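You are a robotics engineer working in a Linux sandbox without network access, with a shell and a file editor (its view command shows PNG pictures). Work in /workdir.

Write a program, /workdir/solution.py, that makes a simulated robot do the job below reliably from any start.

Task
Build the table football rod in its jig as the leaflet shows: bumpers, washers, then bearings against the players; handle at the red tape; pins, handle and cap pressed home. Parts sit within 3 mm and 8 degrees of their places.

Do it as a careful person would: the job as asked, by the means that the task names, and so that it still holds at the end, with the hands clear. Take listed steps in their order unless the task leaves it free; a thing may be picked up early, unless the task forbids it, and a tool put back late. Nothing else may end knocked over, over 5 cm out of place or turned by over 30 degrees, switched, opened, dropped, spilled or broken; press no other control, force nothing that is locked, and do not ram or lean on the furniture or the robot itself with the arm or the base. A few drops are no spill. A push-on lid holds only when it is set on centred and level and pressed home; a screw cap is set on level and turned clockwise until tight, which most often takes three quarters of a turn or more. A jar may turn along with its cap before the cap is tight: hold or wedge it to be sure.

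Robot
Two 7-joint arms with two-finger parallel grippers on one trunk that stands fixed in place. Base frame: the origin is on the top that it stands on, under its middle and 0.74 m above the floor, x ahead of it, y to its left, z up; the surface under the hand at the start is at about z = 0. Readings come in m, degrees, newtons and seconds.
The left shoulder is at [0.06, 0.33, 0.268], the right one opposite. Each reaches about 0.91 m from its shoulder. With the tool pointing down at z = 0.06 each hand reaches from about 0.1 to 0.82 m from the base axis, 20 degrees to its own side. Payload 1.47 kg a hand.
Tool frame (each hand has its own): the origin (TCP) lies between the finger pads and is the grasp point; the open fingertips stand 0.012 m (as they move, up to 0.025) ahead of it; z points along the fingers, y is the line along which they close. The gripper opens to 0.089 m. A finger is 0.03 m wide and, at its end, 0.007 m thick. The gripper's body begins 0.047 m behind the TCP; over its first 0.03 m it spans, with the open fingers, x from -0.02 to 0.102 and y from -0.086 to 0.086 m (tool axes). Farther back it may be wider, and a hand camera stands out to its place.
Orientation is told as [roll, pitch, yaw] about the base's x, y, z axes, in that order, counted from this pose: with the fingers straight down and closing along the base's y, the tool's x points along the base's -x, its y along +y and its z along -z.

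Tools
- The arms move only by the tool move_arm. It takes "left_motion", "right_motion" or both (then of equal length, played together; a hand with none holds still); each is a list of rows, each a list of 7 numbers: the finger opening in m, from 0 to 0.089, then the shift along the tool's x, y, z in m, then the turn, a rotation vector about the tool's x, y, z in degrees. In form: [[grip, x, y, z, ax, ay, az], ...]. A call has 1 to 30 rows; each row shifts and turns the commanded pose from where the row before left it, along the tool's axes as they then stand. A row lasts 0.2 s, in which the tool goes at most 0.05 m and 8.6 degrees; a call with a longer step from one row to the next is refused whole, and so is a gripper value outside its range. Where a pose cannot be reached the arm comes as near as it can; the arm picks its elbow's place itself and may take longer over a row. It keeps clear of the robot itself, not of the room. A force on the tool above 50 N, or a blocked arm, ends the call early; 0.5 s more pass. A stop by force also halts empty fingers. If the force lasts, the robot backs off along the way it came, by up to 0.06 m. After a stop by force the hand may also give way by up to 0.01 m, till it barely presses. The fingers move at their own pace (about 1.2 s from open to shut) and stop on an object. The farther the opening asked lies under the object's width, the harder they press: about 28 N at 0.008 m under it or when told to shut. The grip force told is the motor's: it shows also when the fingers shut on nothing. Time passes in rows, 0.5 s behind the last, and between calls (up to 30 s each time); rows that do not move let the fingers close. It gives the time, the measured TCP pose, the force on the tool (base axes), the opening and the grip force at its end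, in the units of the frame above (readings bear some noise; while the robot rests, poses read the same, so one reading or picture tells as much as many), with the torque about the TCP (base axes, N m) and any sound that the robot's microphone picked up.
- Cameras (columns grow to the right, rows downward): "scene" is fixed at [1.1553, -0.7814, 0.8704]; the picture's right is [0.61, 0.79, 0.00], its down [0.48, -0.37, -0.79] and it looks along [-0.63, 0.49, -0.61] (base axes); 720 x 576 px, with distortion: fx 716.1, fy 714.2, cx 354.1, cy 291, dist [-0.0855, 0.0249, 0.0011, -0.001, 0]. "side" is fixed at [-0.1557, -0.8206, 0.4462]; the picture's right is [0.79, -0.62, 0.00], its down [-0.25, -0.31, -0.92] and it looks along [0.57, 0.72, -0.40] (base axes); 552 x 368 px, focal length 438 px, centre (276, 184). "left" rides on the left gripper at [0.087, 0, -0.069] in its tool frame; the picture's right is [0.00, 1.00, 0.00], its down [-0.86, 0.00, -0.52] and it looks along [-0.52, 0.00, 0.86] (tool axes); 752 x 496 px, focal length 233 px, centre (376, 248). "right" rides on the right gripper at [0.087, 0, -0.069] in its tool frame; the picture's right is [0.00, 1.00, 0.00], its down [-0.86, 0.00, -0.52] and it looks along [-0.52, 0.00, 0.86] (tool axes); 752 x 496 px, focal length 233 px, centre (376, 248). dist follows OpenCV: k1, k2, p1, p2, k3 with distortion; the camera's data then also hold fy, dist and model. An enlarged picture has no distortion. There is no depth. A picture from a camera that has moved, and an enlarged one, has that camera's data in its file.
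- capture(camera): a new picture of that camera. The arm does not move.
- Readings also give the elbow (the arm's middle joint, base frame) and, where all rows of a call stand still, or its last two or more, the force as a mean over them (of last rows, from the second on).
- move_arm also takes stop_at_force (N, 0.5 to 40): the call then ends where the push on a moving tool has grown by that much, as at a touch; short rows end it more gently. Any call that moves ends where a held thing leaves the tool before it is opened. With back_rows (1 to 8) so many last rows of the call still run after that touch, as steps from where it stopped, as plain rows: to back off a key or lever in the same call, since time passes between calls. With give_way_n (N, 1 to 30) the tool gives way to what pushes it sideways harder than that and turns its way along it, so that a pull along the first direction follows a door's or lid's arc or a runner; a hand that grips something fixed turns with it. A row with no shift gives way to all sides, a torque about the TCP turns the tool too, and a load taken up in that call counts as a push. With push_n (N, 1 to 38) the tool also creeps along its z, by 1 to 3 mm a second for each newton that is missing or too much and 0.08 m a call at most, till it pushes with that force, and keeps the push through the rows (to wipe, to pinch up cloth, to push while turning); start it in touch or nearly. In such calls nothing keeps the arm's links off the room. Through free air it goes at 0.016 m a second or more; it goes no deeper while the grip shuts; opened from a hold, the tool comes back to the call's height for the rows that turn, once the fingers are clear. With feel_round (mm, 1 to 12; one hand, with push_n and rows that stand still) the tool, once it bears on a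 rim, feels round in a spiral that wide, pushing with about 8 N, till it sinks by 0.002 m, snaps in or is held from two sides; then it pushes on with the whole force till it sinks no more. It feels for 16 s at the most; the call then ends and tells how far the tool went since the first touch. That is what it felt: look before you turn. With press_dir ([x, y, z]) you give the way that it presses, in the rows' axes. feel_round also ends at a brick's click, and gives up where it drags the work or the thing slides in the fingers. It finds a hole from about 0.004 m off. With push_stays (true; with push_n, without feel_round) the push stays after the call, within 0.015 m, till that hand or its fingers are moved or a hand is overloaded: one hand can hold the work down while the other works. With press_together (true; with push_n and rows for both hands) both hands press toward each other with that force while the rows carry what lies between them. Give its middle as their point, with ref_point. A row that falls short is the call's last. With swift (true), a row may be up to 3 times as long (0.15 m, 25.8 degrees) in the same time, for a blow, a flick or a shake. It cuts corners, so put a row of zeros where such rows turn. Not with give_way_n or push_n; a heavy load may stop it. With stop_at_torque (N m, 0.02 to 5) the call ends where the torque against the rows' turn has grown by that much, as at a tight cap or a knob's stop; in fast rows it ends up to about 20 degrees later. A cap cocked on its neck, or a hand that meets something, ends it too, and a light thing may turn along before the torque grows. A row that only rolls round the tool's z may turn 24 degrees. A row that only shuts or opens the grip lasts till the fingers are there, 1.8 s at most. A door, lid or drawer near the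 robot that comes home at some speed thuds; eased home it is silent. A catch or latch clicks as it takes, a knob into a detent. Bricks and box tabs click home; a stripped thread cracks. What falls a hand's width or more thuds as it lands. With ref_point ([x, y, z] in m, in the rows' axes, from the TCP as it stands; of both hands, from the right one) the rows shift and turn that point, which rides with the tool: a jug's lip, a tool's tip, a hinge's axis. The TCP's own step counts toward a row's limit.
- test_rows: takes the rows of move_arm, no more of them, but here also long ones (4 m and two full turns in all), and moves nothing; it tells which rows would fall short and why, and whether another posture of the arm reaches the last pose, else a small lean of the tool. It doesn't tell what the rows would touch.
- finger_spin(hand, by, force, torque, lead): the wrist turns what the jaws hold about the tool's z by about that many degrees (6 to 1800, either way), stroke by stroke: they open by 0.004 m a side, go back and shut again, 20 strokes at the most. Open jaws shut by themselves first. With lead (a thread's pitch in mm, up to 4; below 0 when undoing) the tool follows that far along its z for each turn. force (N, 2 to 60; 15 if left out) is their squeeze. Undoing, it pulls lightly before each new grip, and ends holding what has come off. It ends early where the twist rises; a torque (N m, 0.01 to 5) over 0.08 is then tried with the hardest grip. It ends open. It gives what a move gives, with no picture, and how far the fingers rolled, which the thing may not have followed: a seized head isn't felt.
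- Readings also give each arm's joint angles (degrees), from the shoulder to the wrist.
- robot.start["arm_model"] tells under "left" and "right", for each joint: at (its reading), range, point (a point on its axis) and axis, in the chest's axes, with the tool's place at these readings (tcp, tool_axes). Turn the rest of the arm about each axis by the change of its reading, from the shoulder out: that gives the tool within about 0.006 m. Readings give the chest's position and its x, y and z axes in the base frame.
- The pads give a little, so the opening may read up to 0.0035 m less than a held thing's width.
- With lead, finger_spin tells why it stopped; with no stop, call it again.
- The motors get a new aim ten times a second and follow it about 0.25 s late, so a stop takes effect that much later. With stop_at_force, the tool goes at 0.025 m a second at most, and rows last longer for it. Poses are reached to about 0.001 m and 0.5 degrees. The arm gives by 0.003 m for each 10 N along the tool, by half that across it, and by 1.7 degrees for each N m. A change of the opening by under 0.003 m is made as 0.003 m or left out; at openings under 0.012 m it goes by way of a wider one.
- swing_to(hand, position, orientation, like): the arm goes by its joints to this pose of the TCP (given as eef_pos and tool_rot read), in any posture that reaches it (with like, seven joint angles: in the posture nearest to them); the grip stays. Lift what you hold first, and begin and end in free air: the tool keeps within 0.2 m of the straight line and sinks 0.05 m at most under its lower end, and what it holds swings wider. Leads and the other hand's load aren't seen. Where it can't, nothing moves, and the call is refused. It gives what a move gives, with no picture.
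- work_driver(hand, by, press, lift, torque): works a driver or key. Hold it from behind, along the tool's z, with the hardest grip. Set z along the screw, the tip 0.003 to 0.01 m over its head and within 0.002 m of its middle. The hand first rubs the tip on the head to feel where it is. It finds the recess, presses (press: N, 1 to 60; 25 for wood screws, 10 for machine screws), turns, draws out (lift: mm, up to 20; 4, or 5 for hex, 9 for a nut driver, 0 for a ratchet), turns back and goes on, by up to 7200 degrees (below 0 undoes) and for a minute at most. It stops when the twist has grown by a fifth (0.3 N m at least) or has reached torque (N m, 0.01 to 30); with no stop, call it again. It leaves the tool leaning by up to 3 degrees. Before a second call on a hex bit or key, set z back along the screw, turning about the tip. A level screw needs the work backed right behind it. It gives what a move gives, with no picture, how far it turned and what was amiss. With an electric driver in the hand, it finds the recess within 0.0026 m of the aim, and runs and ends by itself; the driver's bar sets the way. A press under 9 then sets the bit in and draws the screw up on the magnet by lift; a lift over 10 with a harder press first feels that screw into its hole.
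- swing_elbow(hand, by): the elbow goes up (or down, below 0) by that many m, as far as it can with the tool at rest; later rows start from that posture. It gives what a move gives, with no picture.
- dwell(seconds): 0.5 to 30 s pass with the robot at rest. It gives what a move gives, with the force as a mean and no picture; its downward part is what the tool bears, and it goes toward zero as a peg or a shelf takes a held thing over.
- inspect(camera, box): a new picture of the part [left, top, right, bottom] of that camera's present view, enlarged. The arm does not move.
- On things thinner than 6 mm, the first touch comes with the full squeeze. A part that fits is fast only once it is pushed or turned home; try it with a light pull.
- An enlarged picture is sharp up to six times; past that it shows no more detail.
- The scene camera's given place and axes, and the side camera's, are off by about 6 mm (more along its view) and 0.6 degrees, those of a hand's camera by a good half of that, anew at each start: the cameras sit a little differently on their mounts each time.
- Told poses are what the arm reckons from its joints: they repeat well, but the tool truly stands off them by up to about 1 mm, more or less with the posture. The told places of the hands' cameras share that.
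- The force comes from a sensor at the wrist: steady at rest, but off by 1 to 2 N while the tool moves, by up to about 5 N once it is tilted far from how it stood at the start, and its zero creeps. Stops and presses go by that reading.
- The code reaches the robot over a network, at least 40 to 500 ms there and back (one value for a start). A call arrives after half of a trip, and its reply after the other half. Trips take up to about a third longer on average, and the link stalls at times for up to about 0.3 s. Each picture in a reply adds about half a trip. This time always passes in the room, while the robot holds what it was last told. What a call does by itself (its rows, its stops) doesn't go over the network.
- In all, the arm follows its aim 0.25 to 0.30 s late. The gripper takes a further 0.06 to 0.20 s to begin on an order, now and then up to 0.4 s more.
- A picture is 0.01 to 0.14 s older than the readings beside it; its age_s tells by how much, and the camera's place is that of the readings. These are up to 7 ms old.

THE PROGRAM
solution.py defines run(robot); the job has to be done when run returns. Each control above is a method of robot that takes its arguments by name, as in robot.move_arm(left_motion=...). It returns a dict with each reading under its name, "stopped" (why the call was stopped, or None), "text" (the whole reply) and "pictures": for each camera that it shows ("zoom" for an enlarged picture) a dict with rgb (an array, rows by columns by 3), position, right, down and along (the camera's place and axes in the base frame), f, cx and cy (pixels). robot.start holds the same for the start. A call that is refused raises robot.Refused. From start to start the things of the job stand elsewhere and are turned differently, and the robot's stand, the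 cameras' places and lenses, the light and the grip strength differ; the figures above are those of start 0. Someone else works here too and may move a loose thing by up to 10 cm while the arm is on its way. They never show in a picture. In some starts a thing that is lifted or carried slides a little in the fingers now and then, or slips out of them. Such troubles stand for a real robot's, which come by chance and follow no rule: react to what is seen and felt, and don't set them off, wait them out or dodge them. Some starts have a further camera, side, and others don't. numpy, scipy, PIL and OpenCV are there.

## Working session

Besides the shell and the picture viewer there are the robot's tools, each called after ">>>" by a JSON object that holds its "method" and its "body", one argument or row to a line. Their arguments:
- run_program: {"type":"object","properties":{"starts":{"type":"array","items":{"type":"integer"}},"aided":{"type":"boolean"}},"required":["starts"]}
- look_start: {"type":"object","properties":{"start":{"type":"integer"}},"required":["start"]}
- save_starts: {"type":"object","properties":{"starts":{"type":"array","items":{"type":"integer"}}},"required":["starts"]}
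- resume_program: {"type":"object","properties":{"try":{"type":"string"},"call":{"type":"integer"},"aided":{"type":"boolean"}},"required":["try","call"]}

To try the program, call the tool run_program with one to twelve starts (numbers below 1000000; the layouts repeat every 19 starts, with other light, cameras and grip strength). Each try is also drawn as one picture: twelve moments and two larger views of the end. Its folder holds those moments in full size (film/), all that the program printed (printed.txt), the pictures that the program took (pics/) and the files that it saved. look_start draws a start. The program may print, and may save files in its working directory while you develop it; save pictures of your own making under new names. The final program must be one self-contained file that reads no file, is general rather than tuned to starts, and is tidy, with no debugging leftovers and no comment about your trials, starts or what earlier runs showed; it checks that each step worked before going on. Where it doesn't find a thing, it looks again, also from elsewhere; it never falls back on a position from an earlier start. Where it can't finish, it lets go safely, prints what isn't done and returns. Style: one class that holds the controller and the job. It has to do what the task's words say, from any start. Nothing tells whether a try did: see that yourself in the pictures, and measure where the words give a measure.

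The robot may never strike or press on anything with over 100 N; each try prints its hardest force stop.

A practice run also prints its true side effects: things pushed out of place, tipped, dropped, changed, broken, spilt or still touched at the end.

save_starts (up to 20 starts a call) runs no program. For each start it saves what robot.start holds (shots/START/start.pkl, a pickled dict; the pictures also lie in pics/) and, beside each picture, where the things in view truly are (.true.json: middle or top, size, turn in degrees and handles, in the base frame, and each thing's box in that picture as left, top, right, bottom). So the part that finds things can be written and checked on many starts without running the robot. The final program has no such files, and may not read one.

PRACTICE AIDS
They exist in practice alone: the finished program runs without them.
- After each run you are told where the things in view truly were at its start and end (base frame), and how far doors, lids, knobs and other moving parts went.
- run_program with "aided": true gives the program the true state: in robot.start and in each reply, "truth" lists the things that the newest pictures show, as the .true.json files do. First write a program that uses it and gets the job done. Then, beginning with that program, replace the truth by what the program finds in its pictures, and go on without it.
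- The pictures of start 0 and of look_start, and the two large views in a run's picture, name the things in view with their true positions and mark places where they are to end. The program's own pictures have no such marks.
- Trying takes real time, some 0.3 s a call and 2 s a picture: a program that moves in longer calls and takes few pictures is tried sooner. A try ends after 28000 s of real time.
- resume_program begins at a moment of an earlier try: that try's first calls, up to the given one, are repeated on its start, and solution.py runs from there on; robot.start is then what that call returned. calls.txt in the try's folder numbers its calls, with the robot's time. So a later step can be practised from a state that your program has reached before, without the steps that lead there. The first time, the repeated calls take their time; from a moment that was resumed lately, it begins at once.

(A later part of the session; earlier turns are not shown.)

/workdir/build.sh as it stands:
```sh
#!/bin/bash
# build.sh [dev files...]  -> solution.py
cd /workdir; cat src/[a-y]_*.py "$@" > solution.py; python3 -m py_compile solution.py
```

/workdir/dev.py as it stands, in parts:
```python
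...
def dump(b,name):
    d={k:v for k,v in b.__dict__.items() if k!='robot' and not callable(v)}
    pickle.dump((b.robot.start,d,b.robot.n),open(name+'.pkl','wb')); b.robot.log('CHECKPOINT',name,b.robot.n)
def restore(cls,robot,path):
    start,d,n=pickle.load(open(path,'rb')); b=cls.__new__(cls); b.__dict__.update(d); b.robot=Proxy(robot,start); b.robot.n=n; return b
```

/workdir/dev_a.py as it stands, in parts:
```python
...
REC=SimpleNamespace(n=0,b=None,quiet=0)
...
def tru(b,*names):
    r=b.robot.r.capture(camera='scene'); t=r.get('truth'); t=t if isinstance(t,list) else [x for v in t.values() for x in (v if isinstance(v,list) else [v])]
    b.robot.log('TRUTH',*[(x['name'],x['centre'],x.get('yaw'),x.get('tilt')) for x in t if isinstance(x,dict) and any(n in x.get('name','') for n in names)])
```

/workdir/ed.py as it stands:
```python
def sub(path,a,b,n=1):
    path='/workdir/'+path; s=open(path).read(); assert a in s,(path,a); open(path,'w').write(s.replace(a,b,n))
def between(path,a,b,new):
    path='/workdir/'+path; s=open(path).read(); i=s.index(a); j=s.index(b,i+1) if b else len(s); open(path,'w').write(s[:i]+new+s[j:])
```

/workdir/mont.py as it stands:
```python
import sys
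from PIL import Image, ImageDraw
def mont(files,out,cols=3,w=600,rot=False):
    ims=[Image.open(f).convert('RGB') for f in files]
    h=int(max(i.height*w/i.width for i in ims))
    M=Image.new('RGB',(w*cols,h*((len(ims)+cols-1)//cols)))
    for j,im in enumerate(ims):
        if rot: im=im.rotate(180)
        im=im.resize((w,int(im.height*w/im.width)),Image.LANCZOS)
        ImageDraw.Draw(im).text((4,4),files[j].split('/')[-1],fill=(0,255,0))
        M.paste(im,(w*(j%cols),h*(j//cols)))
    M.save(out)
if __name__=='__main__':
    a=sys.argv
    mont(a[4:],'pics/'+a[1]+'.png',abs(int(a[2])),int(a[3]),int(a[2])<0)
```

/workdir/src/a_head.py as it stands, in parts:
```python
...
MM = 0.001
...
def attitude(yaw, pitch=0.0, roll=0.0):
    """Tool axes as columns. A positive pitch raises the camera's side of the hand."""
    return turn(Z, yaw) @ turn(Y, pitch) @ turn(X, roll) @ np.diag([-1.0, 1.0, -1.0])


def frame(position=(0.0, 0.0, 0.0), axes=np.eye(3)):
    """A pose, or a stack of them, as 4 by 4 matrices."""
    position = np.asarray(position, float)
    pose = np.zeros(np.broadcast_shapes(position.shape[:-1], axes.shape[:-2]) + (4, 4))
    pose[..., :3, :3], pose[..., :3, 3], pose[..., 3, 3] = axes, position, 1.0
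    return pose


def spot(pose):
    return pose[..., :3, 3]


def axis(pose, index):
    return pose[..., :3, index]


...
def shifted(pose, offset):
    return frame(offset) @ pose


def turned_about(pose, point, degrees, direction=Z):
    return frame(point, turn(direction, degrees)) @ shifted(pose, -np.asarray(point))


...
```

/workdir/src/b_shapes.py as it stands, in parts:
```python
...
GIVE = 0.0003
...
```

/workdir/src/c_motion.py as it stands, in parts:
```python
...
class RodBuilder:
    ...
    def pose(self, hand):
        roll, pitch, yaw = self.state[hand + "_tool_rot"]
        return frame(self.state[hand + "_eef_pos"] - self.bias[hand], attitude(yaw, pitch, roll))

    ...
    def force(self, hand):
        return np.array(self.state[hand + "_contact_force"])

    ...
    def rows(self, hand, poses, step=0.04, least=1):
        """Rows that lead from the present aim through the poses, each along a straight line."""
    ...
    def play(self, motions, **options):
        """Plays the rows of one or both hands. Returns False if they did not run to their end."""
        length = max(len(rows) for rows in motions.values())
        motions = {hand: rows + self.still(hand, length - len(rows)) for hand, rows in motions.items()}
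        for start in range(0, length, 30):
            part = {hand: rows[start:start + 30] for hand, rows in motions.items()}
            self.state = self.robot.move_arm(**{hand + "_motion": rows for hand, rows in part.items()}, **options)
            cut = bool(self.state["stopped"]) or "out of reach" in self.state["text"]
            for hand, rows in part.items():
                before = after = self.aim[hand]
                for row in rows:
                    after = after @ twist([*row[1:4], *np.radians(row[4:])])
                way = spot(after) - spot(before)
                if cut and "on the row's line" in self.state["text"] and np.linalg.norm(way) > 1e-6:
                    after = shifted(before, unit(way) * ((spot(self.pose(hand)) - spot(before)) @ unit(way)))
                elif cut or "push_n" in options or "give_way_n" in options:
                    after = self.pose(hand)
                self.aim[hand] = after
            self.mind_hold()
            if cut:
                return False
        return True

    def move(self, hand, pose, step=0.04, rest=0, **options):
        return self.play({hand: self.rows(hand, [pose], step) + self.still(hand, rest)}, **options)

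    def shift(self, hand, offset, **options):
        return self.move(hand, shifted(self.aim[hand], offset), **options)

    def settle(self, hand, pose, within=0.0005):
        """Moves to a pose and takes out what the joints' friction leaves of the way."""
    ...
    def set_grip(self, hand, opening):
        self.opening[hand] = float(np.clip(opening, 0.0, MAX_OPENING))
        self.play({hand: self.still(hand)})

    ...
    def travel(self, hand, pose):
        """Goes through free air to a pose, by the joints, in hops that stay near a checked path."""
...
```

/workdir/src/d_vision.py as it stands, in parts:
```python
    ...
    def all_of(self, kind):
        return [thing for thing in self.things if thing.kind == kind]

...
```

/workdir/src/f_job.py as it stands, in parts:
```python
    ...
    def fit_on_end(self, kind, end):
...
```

```bash
cd /workdir && awk '/TEST -20/{f=1} f' runs/043_start0/log.txt | grep -v TRUTH | cut -c1-420 | sed -n '7,62p' | awk 'NR<12 || NR>44'
```

```text
1232 1736s play<p<move<shift<press  L p[305.7, 359.6, 61.4] r[-17.5, -0.2, 90.2] F[-0.9, 11.0, 0.5] w22.3/27   
1233 1737s play<p<move<shift<press  L p[306.1, 359.5, 61.1] r[-17.5, -0.3, 90.2] F[-1.7, 13.9, 0.5] w22.3/28   
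1234 1738s play<p<move<test  L p[306.4, 362.1, 60.9] r[-14.8, 0.5, 89.8] F[-1.1, -0.5, 1.0] w22.3/28   
1235 1739s play<p<move<settle<test  L p[305.5, 363.4, 60.8] r[-18.3, 0.5, 89.8] F[-0.7, -0.2, 0.1] w22.3/28   left hand out of reach, approached as far as the arm can: row 1 (row 1: joint 4 at its end (1 is at the shoulder); short by 0.001 m and 3.0 degrees)
1236 1744s play<p<move<shift<test {'stop_at_force': 2.5} L p[305.4, 360.6, 60.9] r[-18.2, 0.5, 89.9] F[-1.0, -0.1, 0.7] w22.3/28   
TEST -30 [305.4 360.4  60.8] [-1.  -0.1  0.7]
1237 1745s play<p<move<shift<press  L p[305.4, 360.6, 60.9] r[-18.2, 0.5, 89.9] F[-0.9, 0.0, 0.7] w22.3/28   
1238 1746s play<p<move<shift<press  L p[305.4, 360.6, 60.9] r[-18.2, 0.5, 89.9] F[-0.9, -0.3, 0.6] w22.3/28   
1239 1747s play<p<move<shift<press  L p[305.4, 360.6, 60.9] r[-18.2, 0.5, 89.9] F[-0.9, -0.4, 0.5] w22.3/27   
1240 1748s play<p<move<shift<press  L p[305.4, 360.6, 60.9] r[-18.2, 0.5, 89.9] F[-0.8, -0.3, 0.6] w22.3/28   
1241 1749s play<p<move<shift<press  L p[305.4, 360.6, 60.9] r[-18.2, 0.5, 89.8] F[-1.0, -0.2, 0.5] w22.3/28   
1275 1785s play<p<move<shift<press  L p[305.4, 360.6, 60.9] r[-18.2, 0.5, 89.9] F[-0.9, -0.2, 0.5] w22.3/28   
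1276 1786s play<p<move<shift<press  L p[305.4, 360.6, 60.9] r[-18.2, 0.5, 89.9] F[-0.7, -0.4, 0.6] w22.3/28   
1277 1788s play<p<move<test  L p[305.1, 454.3, 60.3] r[-18.2, 0.6, 89.8] F[-1.0, -0.4, 0.2] w22.3/27   
1278 1789s play<p<move<settle<test  L p[313.0, 456.0, 62.0] r[10.1, 0.0, 89.9] F[-0.6, -0.2, 0.5] w22.3/28   
1279 1794s play<p<move<shift<test {'stop_at_force': 2.5} L p[312.7, 447.3, 61.1] r[10.0, 0.0, 90.0] F[-0.3, 0.1, 0.3] w22.3/28   
TEST 10 [312.7 447.1  61. ] [-0.3  0.1  0.3]
1280 1795s play<p<move<shift<press  L p[312.8, 445.6, 61.3] r[10.0, 0.0, 90.0] F[-0.3, 0.1, 0.3] w22.3/28   
1281 1796s play<p<move<shift<press  L p[312.4, 443.2, 62.0] r[10.0, -0.1, 90.0] F[-0.5, 0.0, 0.2] w22.3/28   
1282 1798s play<p<move<test  L p[311.7, 537.8, 61.6] r[10.0, 0.0, 90.0] F[-0.7, 0.0, 0.3] w22.3/28   
1283 1799s play<p<move<settle<test  L p[315.5, 457.4, 61.0] r[20.1, -0.1, 90.1] F[-0.7, 0.3, 0.6] w22.3/28   
1284 1804s play<p<move<shift<test {'stop_at_force': 2.5} L p[315.5, 447.8, 60.8] r[20.1, 0.0, 90.1] F[-0.7, -0.1, -0.2] w22.3/28   
TEST 20 [315.5 447.6  60.7] [-0.7 -0.1 -0.2]
```

```bash
cd /workdir && grep -h CHECKPOINT runs/025_start0/log.txt runs/026_start0/log.txt; cat > dev_r.py <<'EOF'
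def run(robot):
    b=restore(Dev,robot,glob.glob('/workdir/runs/025*/ck_bumper_at_the_handle_end.pkl')[0]); REC.b=b; L=b.robot.log
    for k in ('cap','handle'):
        t=b.all_of(k)[0]; L(k,spot(t.pose),axis(t.pose,0))
    b.fit_on_end('cap',1); tru(b,'cap','player rod')
    b.fit_on_end('handle',-1); tru(b,'cap','player rod')
    dump(b,'end')
EOF
./build.sh dev.py dev_a.py dev_r.py
```

```text
CHECKPOINT ck_pin_3 465
CHECKPOINT ck_bumper_at_the_handle_end 549
CHECKPOINT ck_bumper_at_the_cap_end 606
CHECKPOINT ck_washer_at_the_handle_end 756
CHECKPOINT ck_washer_at_the_handle_end 756
CHECKPOINT ck_washer_at_the_cap_end 799
CHECKPOINT ck_bearing_at_the_handle_end 870
CHECKPOINT ck_bearing_at_the_cap_end 908
```

>>> {"method": "resume_program", "body": {
  "try": "025_start0",
  "call": 549,
  "aided": true
}}

```text
start 0: the program ran to its end; ended at 1028 s after 156 calls; force stops 2, the hardest at 50 N; side effects: none; picture: runs/044_start0/film.png
truly, at the start (base frame, m): football player middle [0.297, 0.191, 0.013], turned -80.0 degrees; player chest middle [0.409, -0.06, 0.007], turned 160.0 degrees; football player middle [0.39, 0.269, 0.013], turned -92.0 degrees; player chest middle [0.125, 0.084, 0.007], turned 155.0 degrees; football player middle [0.366, 0.362, 0.013], turned -84.0 degrees; player chest middle [0.454, -0.184, 0.007], turned 79.0 degrees; player rod middle [0.188, -0.07, 0.022], turned 90.0 degrees; rod bumper middle [0.405, -0.27, 0.019], turned 90.0 degrees; rod bumper middle [0.473, -0.27, 0.019], turned 90.0 degrees; rod washer middle [0.405, -0.318, 0.021], turned 90.0 degrees; rod washer middle [0.473, -0.318, 0.021], turned 90.0 degrees; rod bearing middle [0.405, -0.366, 0.025], turned -126.0 degrees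; rod bearing middle [0.473, -0.366, 0.025], turned -126.0 degrees; end cap middle [0.473, -0.439, 0.017], turned -90.0 degrees; push pin middle [0.572, -0.318, 0.004], turned 173.0 degrees; push pin middle [0.611, -0.364, 0.004], turned 61.0 degrees
truly, at the end (base frame, m): football player middle [0.296, -0.069, 0.043], turned -90.0 degrees; player chest middle [0.31, -0.07, 0.053], turned -90.0 degrees; football player middle [0.297, -0.239, 0.043], turned -90.0 degrees; player chest middle [0.309, 0.1, 0.053], turned 91.0 degrees; football player middle [0.296, 0.101, 0.043], turned -90.0 degrees; player chest middle [0.31, -0.239, 0.053], turned -90.0 degrees; player rod middle [0.31, -0.069, 0.045], turned 0.0 degrees; rod bumper middle [0.405, -0.27, 0.019], turned 90.0 degrees; rod bumper middle [0.473, -0.27, 0.019], turned 90.0 degrees; rod washer middle [0.405, -0.318, 0.021], turned 90.0 degrees; rod washer middle [0.473, -0.318, 0.021], turned 90.0 degrees; rod bearing middle [0.405, -0.366, 0.025], turned -126.0 degrees; rod bearing middle [0.473, -0.366, 0.025], turned -126.0 degrees; end cap middle [0.309, 0.366, 0.045], turned -180.0 degrees; push pin middle [0.31, 0.101, 0.05], turned -59.0 degrees; push pin middle [0.311, -0.239, 0.05], turned -76.0 degrees
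```

```bash
cd /workdir && grep -E "heard|TRUTH|PLAN|press|push_home.*stop_at" runs/044_start0/log.txt | sed -e 's/play<//; s/move<//; s/shift<//; s/<logged//; s/<insist//g; s/, /,/g; s/stopped in row.*asked//' | cut -c1-170
```

```text
  PLAN cap 1 right via [140.   0.  11.] 0.41 w22 dem0.00
  PLAN cap 1 left direct 1.18 w22 dem0.00
624 929s push_home<fit_on_end {'stop_at_force': 5.0} L p[310.5,402.6,61.5] r[0.3,0.1,89.8] F[-0.8,0.1,0.6] w0.0/22   
632 940s push_home<fit_on_end {'stop_at_force': 5.0} L p[310.1,389.5,61.0] r[0.3,0.1,89.8] F[-0.8,1.3,-0.2] w0.0/22  STOP ; the commanded pose now lies on the row's line,
633 941s press<push_home  L p[310.6,389.0,61.4] r[0.1,-0.3,89.9] F[-1.9,13.3,-0.4] w0.0/22   
634 942s press<push_home  L p[311.0,388.7,61.6] r[0.1,-0.5,90.1] F[-2.4,23.1,0.1] w0.0/22   
635 943s press<push_home  L p[311.2,388.4,62.0] r[0.0,-0.7,90.2] F[-2.7,31.0,0.1] w0.0/21   
636 944s press<push_home  L p[311.5,388.3,62.0] r[0.0,-0.7,90.2] F[-2.5,30.4,0.4] w0.0/22   
637 944s press<push_home  L p[311.4,388.1,62.8] r[-0.1,-0.8,90.3] F[-2.3,34.2,0.2] w0.0/23   
TRUTH ('player rod',[0.31,-0.071,0.046],0.0,90) ('end cap',[0.311,0.363,0.045],-180.0,90)
  PLAN handle 1 right direct 0.72 w30 dem0.00
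682 1005s push_home<fit_on_end {'stop_at_force': 5.0} R p[310.3,-575.4,61.0] r[0.1,-0.1,-90.1] F[0.0,0.5,0.4] w0.0/20   
690 1014s push_home<fit_on_end {'stop_at_force': 5.0} R p[310.1,-565.6,61.9] r[0.3,-0.3,-90.2] F[-0.3,-0.3,0.5] w0.0/22  STOP ; the commanded pose now lies on the row's l
691 1016s press<push_home  R p[310.2,-565.0,62.9] r[0.1,-0.5,-90.4] F[0.1,-8.0,0.4] w0.0/22   
692 1017s press<push_home  R p[310.7,-564.7,63.4] r[0.3,-0.7,-90.5] F[-0.5,-13.5,0.3] w0.0/22   
693 1018s press<push_home  R p[310.9,-563.5,64.1] r[0.3,-0.9,-90.6] F[-1.1,-16.9,0.0] w0.0/22   heard: snap
694 1019s press<push_home  R p[311.3,-563.3,65.1] r[0.5,-1.1,-90.7] F[-1.1,-22.6,-0.7] w0.0/22   
695 1020s press<push_home  R p[311.5,-563.2,65.5] r[0.5,-1.3,-90.8] F[-1.6,-26.0,-0.8] w0.0/22   
696 1020s press<push_home  R p[311.6,-563.1,65.6] r[0.5,-1.3,-90.8] F[-1.3,-25.9,-0.6] w0.0/22   
697 1021s press<push_home  R p[311.5,-563.0,66.3] r[0.6,-1.4,-90.9] F[-2.1,-29.1,-0.3] w0.0/22   
698 1022s press<push_home  R p[311.5,-563.0,66.4] r[0.7,-1.5,-90.9] F[-1.2,-30.4,-0.7] w0.0/22   
699 1023s press<push_home  R p[311.8,-562.9,66.7] r[0.7,-1.5,-91.0] F[-2.1,-32.4,-0.9] w0.0/22   
TRUTH ('player rod',[0.31,-0.069,0.045],0.0,90) ('end cap',[0.309,0.366,0.045],-180.0,90)
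```

```bash
cd /workdir && ls -t pics | head -40; ls runs/044_start0 | grep -v '^v'; for r in runs/00[1-9]* runs/03[0-9]*; do echo $r $(ls $r/pics 2>/dev/null | grep -c png); done | tr '\n' ';'
```

```text
m0.png
m1.png
m.png
m2.png
calls.txt
end.pkl
film
film.png
fits.pkl
log.txt
pics
printed.txt
solution.py
runs/002_start1 4;runs/003_start0 9;runs/004_start0 18;runs/005_start0 20;runs/006_start0 5;runs/007_start0 22;runs/008_start0 24;runs/009_start0 10;runs/030_start0 4;runs/031_start0 8;runs/032_start0 5;runs/033_start0 1;runs/034_start0 6;runs/035_start0 11;runs/036_start0 10;runs/037_start0 0;runs/038_start0 3;runs/039_start0 0;
```

```bash
cd /workdir && ls runs/003_start0/pics runs/004_start0/pics runs/005_start0/pics runs/034_start0/pics runs/035_start0/pics runs/036_start0/pics | grep png | tr '\n' ' '; python3 mont.py m 6 300 runs/003_start0/pics/*.png runs/004_start0/pics/*.png runs/005_start0/pics/*.png >/dev/null
```

```text
000_left.png 000_right.png 000_scene.png 000_side.png 004_right.png 005_zoom.png 008_right.png 009_zoom.png 010_zoom.png 000_left.png 000_right.png 000_scene.png 000_side.png 003_right.png 006_right.png 008_zoom.png 009_zoom.png 010_zoom.png 011_zoom.png 012_zoom.png 013_zoom.png 014_zoom.png 015_zoom.png 017_zoom.png 018_zoom.png 019_zoom.png 020_zoom.png 000_left.png 000_right.png 000_scene.png 000_side.png 003_zoom.png 006_zoom.png 008_zoom.png 010_zoom.png 013_zoom.png 015_zoom.png 019_zoom.png 021_zoom.png 024_zoom.png 026_zoom.png 028_zoom.png 031_zoom.png 034_zoom.png 036_zoom.png 040_zoom.png 042_zoom.png 1189_scene.png 1204_scene.png 1209_scene.png 1213_scene.png 1218_scene.png 1221_scene.png 1035_zoom.png 1043_zoom.png 1054_zoom.png 1088_zoom.png 1089_scene.png 1093_zoom.png 1108_zoom.png 1124_zoom.png 1141_zoom.png 1184_zoom.png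 1185_scene.png 1035_zoom.png 1043_zoom.png 1063_zoom.png 1075_zoom.png 1104_zoom.png 1116_scene.png 1124_scene.png 1154_zoom.png 1155_scene.png 1164_zoom.png 
```

View /workdir/pics/m.png

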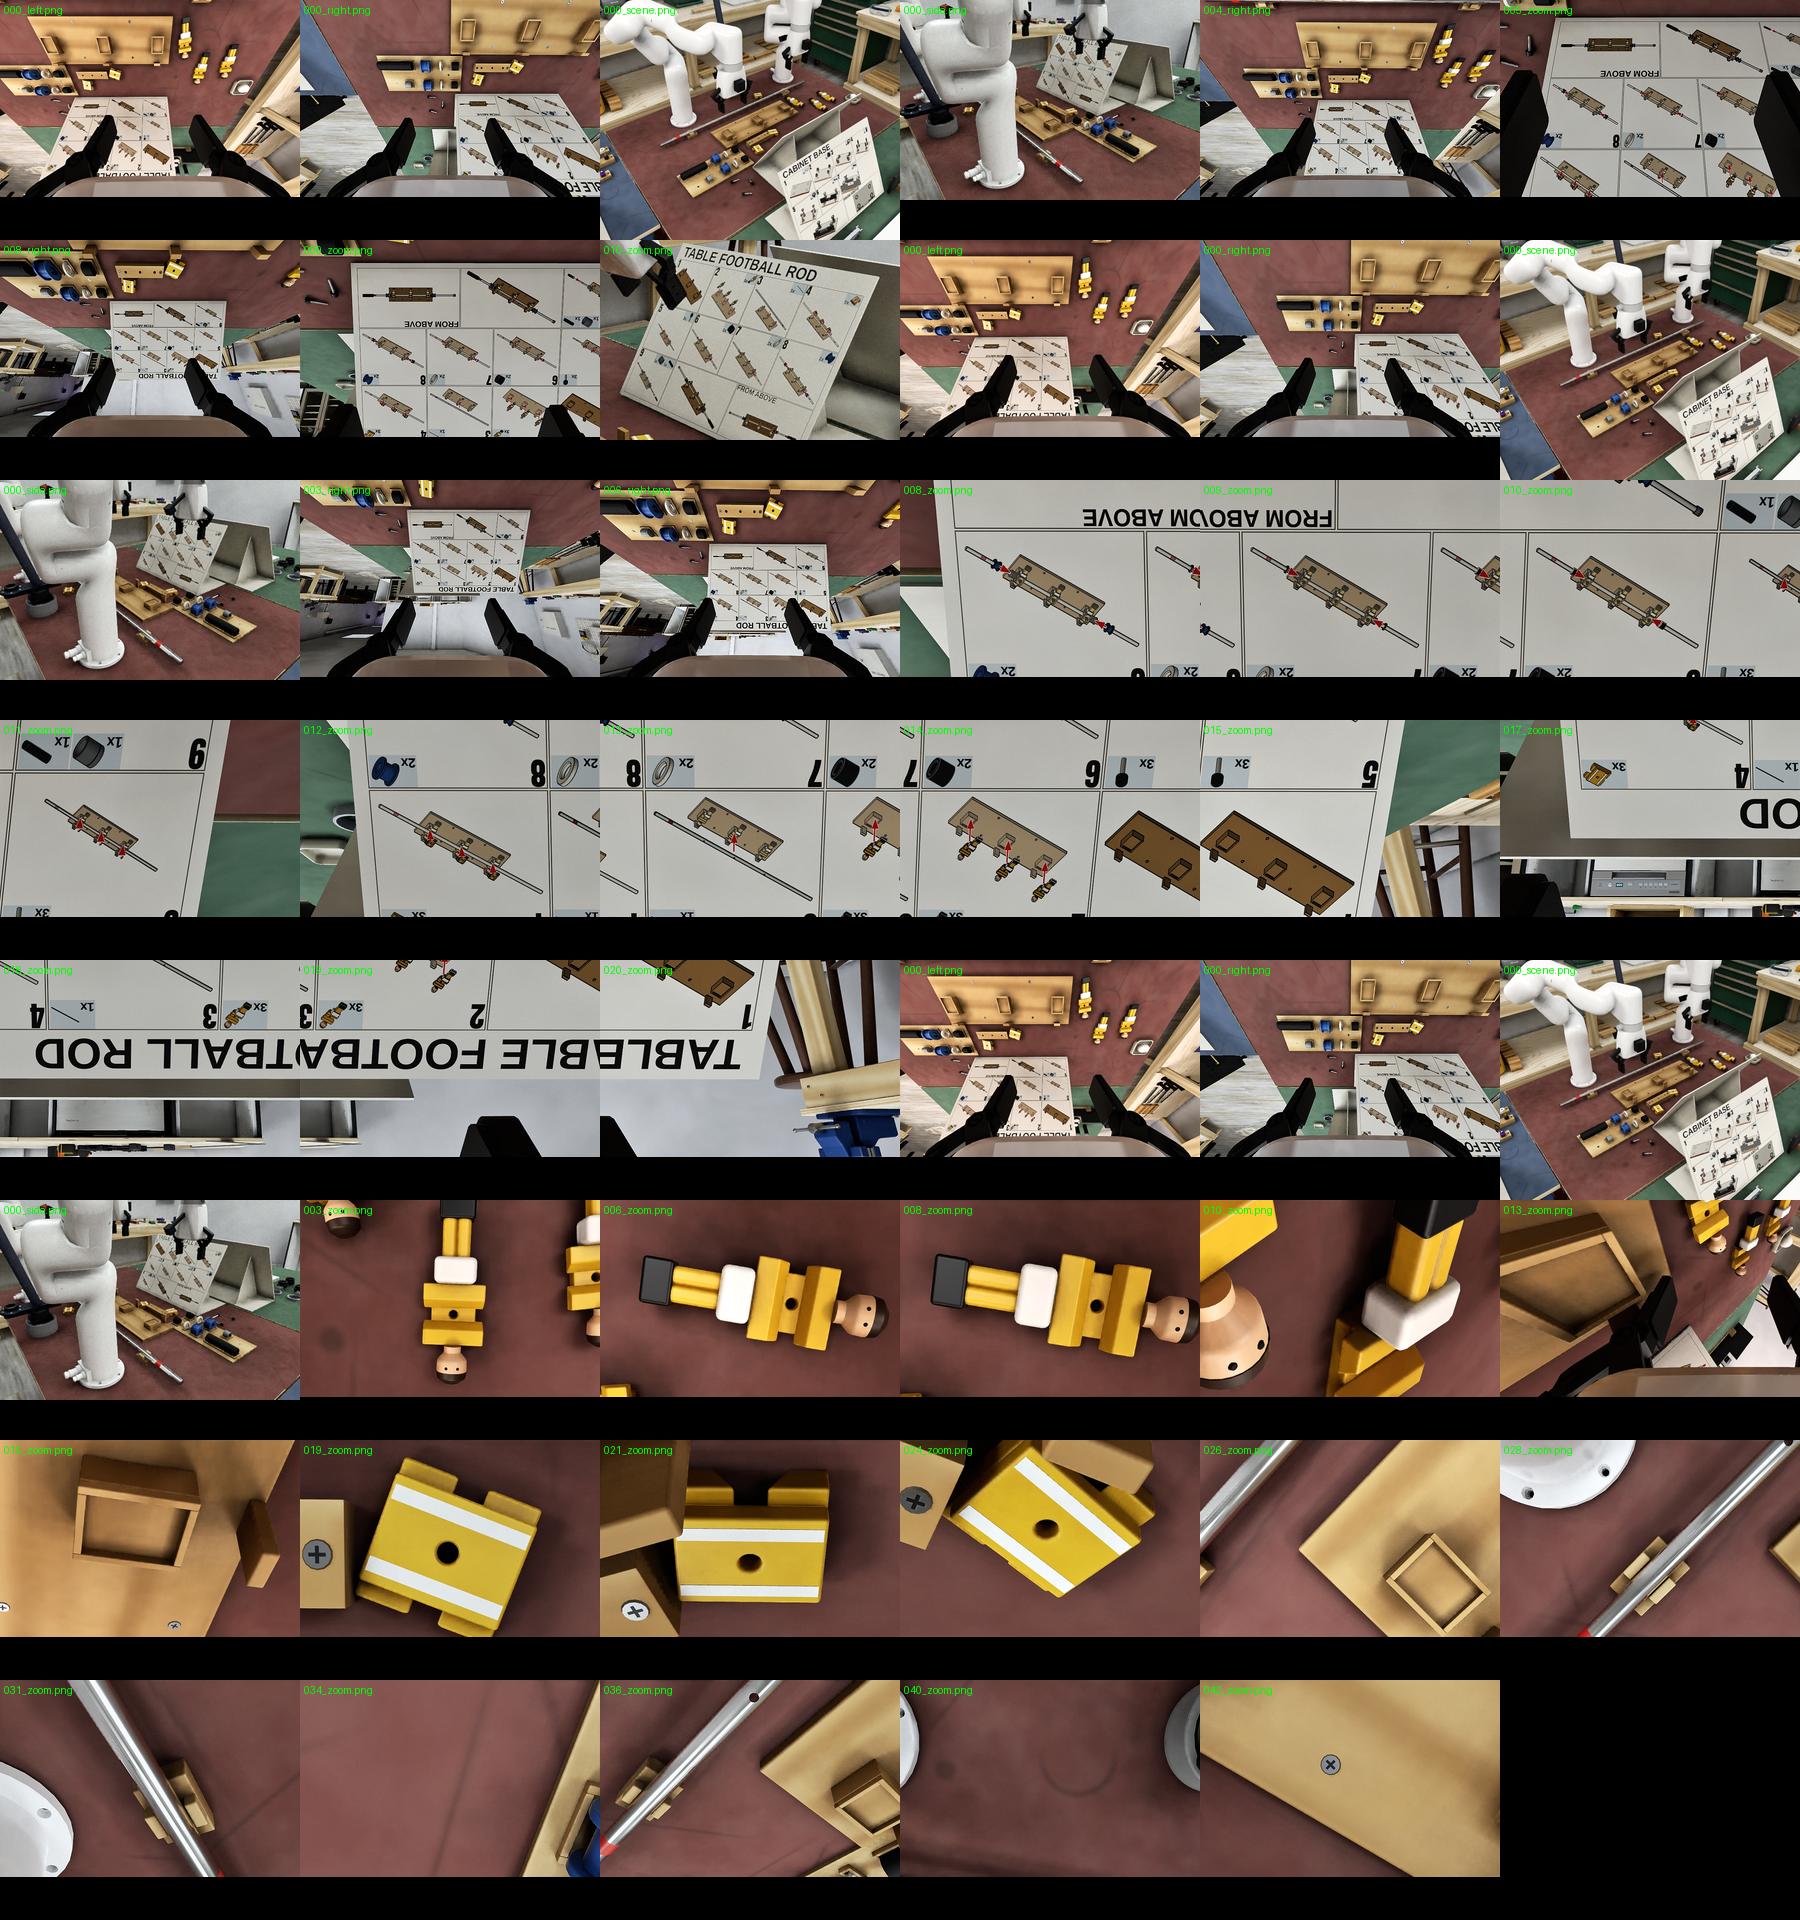

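```bash
cd /workdir && tail -1 runs/044_start0/calls.txt; python3 - <<'EOF'
from ed import *
sub('src/c_motion.py','''                self.aim[hand] = after
''','''                slack = 0.004 + GIVE * np.linalg.norm(self.force(hand))
                self.aim[hand] = after if np.linalg.norm(spot(after) - spot(self.pose(hand))) < slack else self.pose(hand)
''')
EOF
cat > dev_r.py <<'EOF'
def run(robot):
    b=restore(Dev,robot,glob.glob('/workdir/runs/044*/end.pkl')[0]); REC.b=b; b.state=robot.start; h='left'
    play=b.play
    def p(*a,**k):
        r=play(*a,**k)
        if 'heard' in b.state['text']: raise SystemExit
        return r
    b.play=p; L=b.robot.log
    try:
        t=frame([.3100,.399,.056],attitude(90.0)); c=np.array([.3100,.399,.0455]); b.set_grip(h,0.0); b.travel(h,shifted(t,Z*.05)); b.settle(h,t)
        def load(F):
            line=b.pose(h); b.shift(h,-Y*0.012,step=0.001,stop_at_force=3.0)
            for i in range(20):
                miss=F-b.force(h)[1]
                if miss<1: break
                b.shift(h,(spot(line)-spot(b.pose(h)))*[.6,0,.6]-Y*np.clip(miss*GIVE/2,.0005,.003),step=.002)
        load(35); tru(b,'cap','player rod'); mid=b.aim[h]
        for r in (1,2,3,4.5):
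            for a in range(0,360,45):
                b.move(h,shifted(mid,(X*np.cos(np.radians(a))+Z*np.sin(np.radians(a)))*r*MM*[1,0,.6]),step=.0007)
                if a%90==0: L('AT',r,a,(spot(b.pose(h))*1e3).round(1),b.force(h)); tru(b,'cap')
        b.move(h,mid,step=.001)
        for s in range(14):
            b.move(h,shifted(b.pose(h),Y*0.004)); b.settle(h,turned_about(shifted(t,-Y*0.006),c,-8,Y)); load(30); mid=b.aim[h]; off=spot(mid)-spot(b.pose(h))
            b.play({h:b.rows(h,[shifted(turned_about(shifted(mid,-off),c,a,Y),off) for a in range(3,40,3)])}); L('ROLL',s,(spot(b.pose(h))*1e3).round(1),b.force(h)); tru(b,'cap')
        b.move(h,shifted(b.pose(h),Y*0.006))
    except SystemExit: L('HEARD')
EOF
./build.sh dev.py dev_a.py dev_r.py
```

```text
705 1028.0 s capture
```

>>> {"method": "resume_program", "body": {
  "try": "044_start0",
  "call": 705,
  "aided": true
}}

```text
start 0: the program ran to its end; ended at 1324 s after 264 calls; force stops 0; side effects: none; picture: runs/045_start0/film.png
truly, at the start (base frame, m): football player middle [0.297, 0.191, 0.013], turned -80.0 degrees; player chest middle [0.409, -0.06, 0.007], turned 160.0 degrees; football player middle [0.39, 0.269, 0.013], turned -92.0 degrees; player chest middle [0.125, 0.084, 0.007], turned 155.0 degrees; football player middle [0.366, 0.362, 0.013], turned -84.0 degrees; player chest middle [0.454, -0.184, 0.007], turned 79.0 degrees; player rod middle [0.188, -0.07, 0.022], turned 90.0 degrees; rod bumper middle [0.405, -0.27, 0.019], turned 90.0 degrees; rod bumper middle [0.473, -0.27, 0.019], turned 90.0 degrees; rod washer middle [0.405, -0.318, 0.021], turned 90.0 degrees; rod washer middle [0.473, -0.318, 0.021], turned 90.0 degrees; rod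 bearing middle [0.405, -0.366, 0.025], turned -126.0 degrees; rod bearing middle [0.473, -0.366, 0.025], turned -126.0 degrees; end cap middle [0.473, -0.439, 0.017], turned -90.0 degrees; push pin middle [0.572, -0.318, 0.004], turned 173.0 degrees; push pin middle [0.611, -0.364, 0.004], turned 61.0 degrees
truly, at the end (base frame, m): football player middle [0.296, -0.071, 0.043], turned -90.0 degrees; player chest middle [0.31, -0.071, 0.053], turned -89.0 degrees; football player middle [0.296, -0.241, 0.043], turned -90.0 degrees; player chest middle [0.311, 0.099, 0.053], turned 90.0 degrees; football player middle [0.297, 0.099, 0.043], turned -90.0 degrees; player chest middle [0.31, -0.24, 0.053], turned -90.0 degrees; player rod middle [0.31, -0.071, 0.045], turned 180.0 degrees; rod bumper middle [0.405, -0.27, 0.019], turned 90.0 degrees; rod bumper middle [0.473, -0.27, 0.019], turned 90.0 degrees; rod washer middle [0.405, -0.318, 0.021], turned 90.0 degrees; rod washer middle [0.473, -0.318, 0.021], turned 90.0 degrees; rod bearing middle [0.405, -0.366, 0.025], turned -126.0 degrees; rod bearing middle [0.473, -0.366, 0.025], turned -126.0 degrees; end cap middle [0.311, 0.363, 0.045], turned 180.0 degrees; push pin middle [0.311, 0.099, 0.051], turned -62.0 degrees; push pin middle [0.31, -0.241, 0.051], turned -77.0 degrees
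```

```bash
cd /workdir && grep -E "^(TRUTH|AT|ROLL|HEARD)" runs/045_start0/log.txt | sed -e "s/TRUTH ('end cap',//" | paste - - | cut -c1-150
```

```text
TRUTH ('player rod', [0.31, -0.072, 0.046], 1.0, 90) ('end cap', [0.31, 0.362, 0.046], -180.0, 90)	AT 1 0 [311.3 388.1  56.7] [-2.2 32.8  1.8]
 [0.311, 0.362, 0.045], -180.0, 90)	AT 1 90 [311.  387.8  57.8] [ 0.5 31.6  0.1]
 [0.31, 0.362, 0.046], -180.0, 90)	AT 1 180 [310.1 388.1  57.2] [ 0.2 31.4  0.9]
 [0.309, 0.362, 0.046], -180.0, 90)	AT 1 270 [310.2 388.1  57. ] [-1.1 31.2  1.6]
 [0.309, 0.362, 0.046], -180.0, 90)	AT 2 0 [311.5 388.   56.8] [-2.3 33.6  1.1]
 [0.311, 0.362, 0.046], -180.0, 90)	AT 2 90 [310.9 387.9  57.9] [-0.1 31.8  0.1]
 [0.31, 0.362, 0.047], -180.0, 90)	AT 2 180 [309.1 388.1  57.6] [ 0.2 31.8  1. ]
 [0.308, 0.362, 0.046], -179.0, 90)	AT 2 270 [309.9 388.1  56.3] [-2.2 33.8  2. ]
 [0.309, 0.362, 0.045], -180.0, 90)	AT 3 0 [312.2 387.9  56.9] [-2.4 33.9  1.1]
 [0.311, 0.362, 0.046], -180.0, 90)	AT 3 90 [311.2 388.   58.5] [ 0.1 32.  -0.1]
 [0.31, 0.362, 0.047], -180.0, 90)	AT 3 180 [308.8 388.1  57.6] [ 0.2 32.3  1.8]
 [0.308, 0.362, 0.046], -179.0, 90)	AT 3 270 [309.8 388.1  56.4] [-2.1 34.   2.1]
 [0.309, 0.362, 0.045], -179.0, 90)	AT 4.5 0 [313.3 388.   56.3] [-4.  33.4  2.4]
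 [0.312, 0.362, 0.045], 180.0, 90)	AT 4.5 90 [311.3 388.   59.9] [ 0.7 35.  -0.9]
 [0.31, 0.362, 0.048], 180.0, 90)	AT 4.5 180 [308.5 388.   58.8] [ 3.  31.8  1.6]
 [0.308, 0.362, 0.047], -179.0, 90)	AT 4.5 270 [310.5 388.2  55.5] [-2.4 33.8  3.9]
 [0.309, 0.362, 0.044], -179.0, 90)	ROLL 0 [315.2 388.3  53. ] [ 1.1 20.7  4.2]
 [0.308, 0.363, 0.044], -180.0, 90)	ROLL 1 [315.5 388.6  53.6] [-0.2 21.8  3.2]
 [0.309, 0.363, 0.044], -180.0, 90)	ROLL 2 [315.5 388.6  53.7] [ 0.3 22.5  4.3]
 [0.309, 0.363, 0.044], 180.0, 89)	ROLL 3 [316.4 388.6  54.3] [ 0.  20.9  2.5]
 [0.31, 0.363, 0.045], 179.0, 90)	ROLL 4 [315.5 388.6  54. ] [-0.2 23.3  5.4]
 [0.31, 0.363, 0.044], 2.0, 90)	ROLL 5 [315.7 388.5  53.9] [ 1.2 22.8  4.3]
 [0.31, 0.363, 0.044], 0.0, 90)	ROLL 6 [315.5 388.7  53.5] [ 0.1 23.   5.6]
 [0.311, 0.363, 0.044], 0.0, 90)	ROLL 7 [315.5 388.6  54.3] [ 0.8 20.8  3.4]
 [0.31, 0.363, 0.044], 0.0, 90)	ROLL 8 [316.1 388.6  54.3] [ 0.4 21.3  3.5]
 [0.31, 0.363, 0.044], -1.0, 90)	ROLL 9 [315.5 388.5  54.2] [ 1.1 24.7  5.4]
 [0.311, 0.363, 0.044], -178.0, 90)	ROLL 10 [315.6 388.2  54.2] [-1.  25.1  4.9]
 [0.311, 0.363, 0.044], -180.0, 90)	ROLL 11 [315.1 388.4  53.9] [ 0.5 25.   5.9]
 [0.311, 0.363, 0.044], -179.0, 90)	ROLL 12 [315.2 388.5  54.3] [ 0.6 23.8  4.9]
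 [0.31, 0.363, 0.044], -180.0, 90)	ROLL 13 [316.3 388.6  54.7] [-0.6 22.8  3.1]
 [0.311, 0.363, 0.044], 180.0, 90)	
```

```bash
cd /workdir && for r in 029 030 031 032 033 034 035 036 037 038 039 040; do echo "== $r"; sed -n '/^def run(robot)/,$p' runs/${r}_start0/solution.py | grep -c . ; sed -n '/^def run(robot)/,$p' runs/${r}_start0/solution.py | grep -E "fit_on_end|thread\(" | cut -c1-200; done
```

```text
== 029
14
== 030
15
== 031
12
== 032
14
== 033
10
== 034
10
== 035
4
    b.fit_on_end('cap',-1); tru(b,'cap','player rod'); dump(b,'a')
    b.fit_on_end('handle',1); tru(b,'cap','player rod')
== 036
13
    b.fit_on_end('cap',1); tru(b,'cap','player rod')
== 037
17
== 038
11
== 039
7
== 040
22
```

```bash
cd /workdir && grep -E "heard|TRUTH|PLAN|press|push_home.*stop_at" runs/035_start0/log.txt | sed -e 's/play<//; s/move<//; s/shift<//; s/<logged//; s/<insist//g; s/, /,/g; s/stopped in row.*asked//' | cut -c1-150
```

```text
  PLAN cap 1 right direct 0.41 w22 dem0.00
1002 1476s push_home<fit_on_end {'stop_at_force': 5.0} R p[310.2,-543.2,61.0] r[-0.1,-0.2,90.1] F[-0.2,0.2,0.9] w0.0/23   
1004 1481s push_home<fit_on_end {'stop_at_force': 5.0} R p[310.4,-529.9,61.5] r[-0.1,-0.1,90.1] F[0.2,-1.2,0.6] w0.0/22  STOP ; the commanded pose now
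1005 1482s press<push_home  R p[310.5,-529.8,62.1] r[-0.2,0.2,89.9] F[-0.9,-9.0,0.8] w0.0/22   
1006 1483s press<push_home  R p[311.0,-529.0,63.4] r[-0.5,0.6,89.6] F[-1.4,-16.8,-0.2] w0.0/22   
1007 1484s press<push_home  R p[311.3,-528.7,63.9] r[-0.7,0.8,89.5] F[-1.7,-21.0,-0.3] w0.0/22   
1008 1485s press<push_home  R p[311.6,-528.6,64.6] r[-0.7,1.0,89.4] F[-3.1,-26.2,-0.7] w0.0/22   
1009 1486s press<push_home  R p[312.2,-528.6,65.4] r[-0.8,1.2,89.4] F[-2.9,-27.4,0.3] w0.0/22   
1010 1487s press<push_home  R p[312.4,-528.6,65.5] r[-0.9,1.2,89.3] F[-1.4,-28.7,-0.9] w0.0/22   
1011 1488s press<push_home  R p[312.5,-528.5,66.0] r[-0.9,1.3,89.3] F[-2.4,-30.8,-0.9] w0.0/22   
1012 1488s press<push_home  R p[312.7,-528.4,66.2] r[-1.0,1.4,89.3] F[-2.2,-31.7,-0.2] w0.0/22   
1013 1489s press<push_home  R p[312.7,-528.4,66.2] r[-1.0,1.4,89.3] F[-2.2,-31.6,-0.2] w0.0/22   
1014 1490s press<push_home  R p[312.8,-528.3,66.6] r[-1.1,1.5,89.2] F[-2.5,-35.0,-0.7] w0.0/22   
TRUTH ('player rod',[0.31,-0.069,0.046],0.0,90) ('end cap',[0.311,-0.504,0.045],1.0,90)
  PLAN handle 1 right via [440. 240.  15.] 0.72 w30 dem0.00
  PLAN handle 1 left direct 1.18 w30 dem0.00
1095 1610s push_home<fit_on_end {'stop_at_force': 5.0} L p[306.9,435.0,61.3] r[0.0,0.0,-89.7] F[-0.5,-0.4,0.6] w0.0/19   
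1102 1620s push_home<fit_on_end {'stop_at_force': 5.0} L p[307.7,423.6,61.4] r[0.0,0.0,-89.7] F[-0.6,0.4,0.2] w0.0/22  STOP ; the commanded pose now l
1103 1621s press<push_home  L p[308.0,422.9,61.7] r[0.2,0.3,-89.5] F[-0.9,11.9,0.5] w0.0/21   
1104 1622s press<push_home  L p[308.7,422.8,62.6] r[0.4,0.6,-89.3] F[-1.1,21.7,0.2] w0.0/22   
1105 1623s press<push_home  L p[309.2,422.7,63.0] r[0.5,0.7,-89.2] F[-1.1,25.1,0.4] w0.0/22   
1106 1624s press<push_home  L p[309.8,422.5,63.3] r[0.5,0.8,-89.2] F[-1.9,29.9,-0.2] w0.0/22   
1107 1624s press<push_home  L p[310.3,422.5,63.8] r[0.7,0.9,-89.1] F[-0.8,30.4,-0.4] w0.0/22   
1108 1625s press<push_home  L p[310.6,422.0,63.7] r[0.7,0.9,-89.1] F[-1.8,32.4,0.2] w0.0/22   
TRUTH ('player rod',[0.31,-0.071,0.045],0.0,90) ('end cap',[0.31,-0.506,0.045],0.0,90)
```

```bash
cd /workdir && for r in 034 036; do sed -n '/^def run(robot)/,$p' runs/${r}_start0/solution.py | cut -c1-260; done; grep -E "heard|TRUTH|PLAN|press|stop_at" runs/036_start0/log.txt | sed -e 's/play<//; s/move<//; s/shift<//; s/<logged//; s/<insist//g; s/, /,/g; s/stopped in row.*asked//' | cut -c1-150 | head -30
```

```text
def run(robot):
    b=raw(robot,'028','handle',1113); b.opening['right']=0.0
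    cap=b.all_of('cap')[0]; b.all_of('handle')[0].pose=b.on_rod(-1,.425)
    cap.pose=b.on_rod(1,.44); b.park=lambda h:None
    tru(b,'cap','player rod')
    p=RodBuilder.press
    def press(h,d,way,force=32.0):
        for f in (8,8,8,8): p(b,h,d,way,f); tru(b,'cap','player rod')
    b.press=press
    b.push_home(cap,1); tru(b,'cap','player rod')
def run(robot):
    b=raw(robot,'027','cap',965)
    f=b.fetch; b.fetch=lambda kind,goals,skip=(): f(kind,goals[:1],skip)
    r=b.release
    def rel(h,o,*a):
        if b.held[h] and spot(b.pose(h))[2]>0.055 and spot(b.pose(h))[1]>0.3:
            dump(b,'ck_b'); b.shift(h,-Y*0.006,step=0.001,stop_at_force=4.0); tru(b,'cap','player rod'); b.press(h,-Y,0.005,15.0); tru(b,'cap','player rod'); b.move(h,b.pose(h))
        r(h,o,*a)
    b.release=rel
    b.fit_on_end('cap',1); tru(b,'cap','player rod')
    lf=b.all_of('leaflet')[0].pose; p=placed(lf,[.025,.14,.045])
    g=b.visit(p,0.2,(0.0,),(50.0,40.0,60.0))
    if g: cv2.imwrite(f'k0.png',b.snap(g,p,.13).rgb[::-1,::-1,::-1])
  PLAN cap 1 right via [140.   0.  11.] 0.40 w22 dem0.00
975 1438s pick<fetch {'stop_at_force': 6.0} R p[473.0,-438.8,54.7] r[0.1,0.1,-90.4] F[-0.1,0.6,0.6] w42.0/0   
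977 1441s pick<fetch {'stop_at_force': 5.0} R p[473.4,-438.6,36.6] r[0.1,0.1,-90.4] F[0.1,0.5,0.7] w42.0/0   
996 1464s feel_down<feel_down {'stop_at_force': 2.0} R p[140.4,1.5,30.6] r[-0.1,-0.1,-60.1] F[-0.1,0.5,0.9] w22.1/28  STOP ; the commanded pose now li
  PLAN cap 1 right direct 1.08 w22 dem0.10
1013 1481s pick<fetch {'stop_at_force': 6.0} R p[143.3,-3.4,48.9] r[0.0,15.1,-59.6] F[-0.1,0.3,0.7] w41.5/0   
1017 1486s pick<fetch {'stop_at_force': 5.0} R p[143.8,-3.9,30.8] r[0.0,15.1,-59.5] F[-0.3,0.3,0.5] w41.5/0   
1042 1514s thread<fit_on_end {'stop_at_force': 6.0} R p[311.3,363.9,64.6] r[0.2,15.1,-90.1] F[-0.2,0.5,0.5] w22.3/23   
1043 1514s thread<fit_on_end {'stop_at_force': 6.0} R p[311.3,361.9,64.6] r[0.2,15.1,-90.1] F[0.3,-0.1,0.8] w22.3/23   
1044 1517s rel<thread {'stop_at_force': 4.0} R p[310.8,358.3,64.7] r[0.2,15.1,-90.1] F[0.2,1.8,-0.2] w22.3/22  STOP ; the commanded pose now lies on t
TRUTH ('player rod',[0.31,-0.071,0.046],0.0,90) ('end cap',[0.31,0.363,0.046],-7.0,90)
1045 1518s press<rel  R p[310.4,358.0,65.8] r[0.2,15.4,-90.0] F[-0.2,5.0,-0.6] w22.3/23   
1046 1519s press<rel  R p[309.9,357.8,66.3] r[0.2,15.7,-90.0] F[0.3,9.1,-0.7] w22.3/22   
1047 1520s press<rel  R p[309.3,357.5,67.8] r[0.2,15.8,-90.0] F[-0.1,10.5,-0.6] w22.3/22   
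1048 1521s press<rel  R p[309.4,357.4,67.6] r[0.2,15.9,-89.9] F[-0.4,11.4,-0.3] w22.3/22   
1049 1522s press<rel  R p[309.4,357.6,68.5] r[0.2,16.1,-89.9] F[0.3,13.3,-0.7] w22.3/23   
1050 1522s press<rel  R p[309.3,357.5,68.8] r[0.2,16.1,-89.9] F[0.2,14.6,-0.9] w22.3/23   
1051 1523s press<rel  R p[309.0,357.4,69.0] r[0.3,16.3,-89.9] F[1.0,16.3,-0.7] w22.3/23   
TRUTH ('player rod',[0.309,-0.072,0.047],7.0,90) ('end cap',[0.308,0.363,0.05],67.0,91)
1067 1549s push_home<fit_on_end {'stop_at_force': 5.0} L p[310.8,397.1,61.2] r[-0.1,-0.1,-90.4] F[-0.7,-0.3,0.3] w0.0/23   
1072 1555s push_home<fit_on_end {'stop_at_force': 5.0} L p[312.3,389.6,61.2] r[-0.1,-0.1,-90.4] F[-0.9,1.2,0.2] w0.0/22  STOP ; the commanded pose now
1073 1557s press<push_home  L p[312.4,388.9,61.9] r[0.1,0.4,-90.0] F[-1.3,12.6,0.3] w0.0/22   
1074 1558s press<push_home  L p[312.9,388.5,62.0] r[0.3,0.6,-89.9] F[-1.9,21.5,0.2] w0.0/22   
1075 1558s press<push_home  L p[313.4,388.2,62.8] r[0.3,0.9,-89.8] F[-2.0,29.8,0.0] w0.0/22   
1076 1559s press<push_home  L p[313.7,388.2,63.0] r[0.4,0.8,-89.8] F[-1.5,29.4,0.0] w0.0/22   
1077 1560s press<push_home  L p[314.4,388.0,62.7] r[0.4,0.9,-89.7] F[-1.6,33.1,0.0] w0.0/22   
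TRUTH ('player rod',[0.31,-0.071,0.046],0.0,90) ('end cap',[0.311,0.363,0.045],-1.0,90)
```

```bash
cd /workdir && python3 - <<'EOF'
import cv2,numpy as np,glob
ims=[]
for f,box in (('start0/pics/000_left.png',(560,170,660,270)),('runs/007_start0/pics/000_left.png',(560,170,660,270))):
    im=cv2.imread(f); x0,y0,x1,y1=box; ims.append(cv2.resize(im[y0:y1,x0:x1],(500,500),interpolation=cv2.INTER_CUBIC))
cv2.imwrite('pics/m1.png',np.hstack(ims))
EOF
python3 mont.py m 6 300 runs/007_start0/pics/*zoom.png runs/035_start0/pics/*zoom.png >/dev/null
```

```text
(no output)
```

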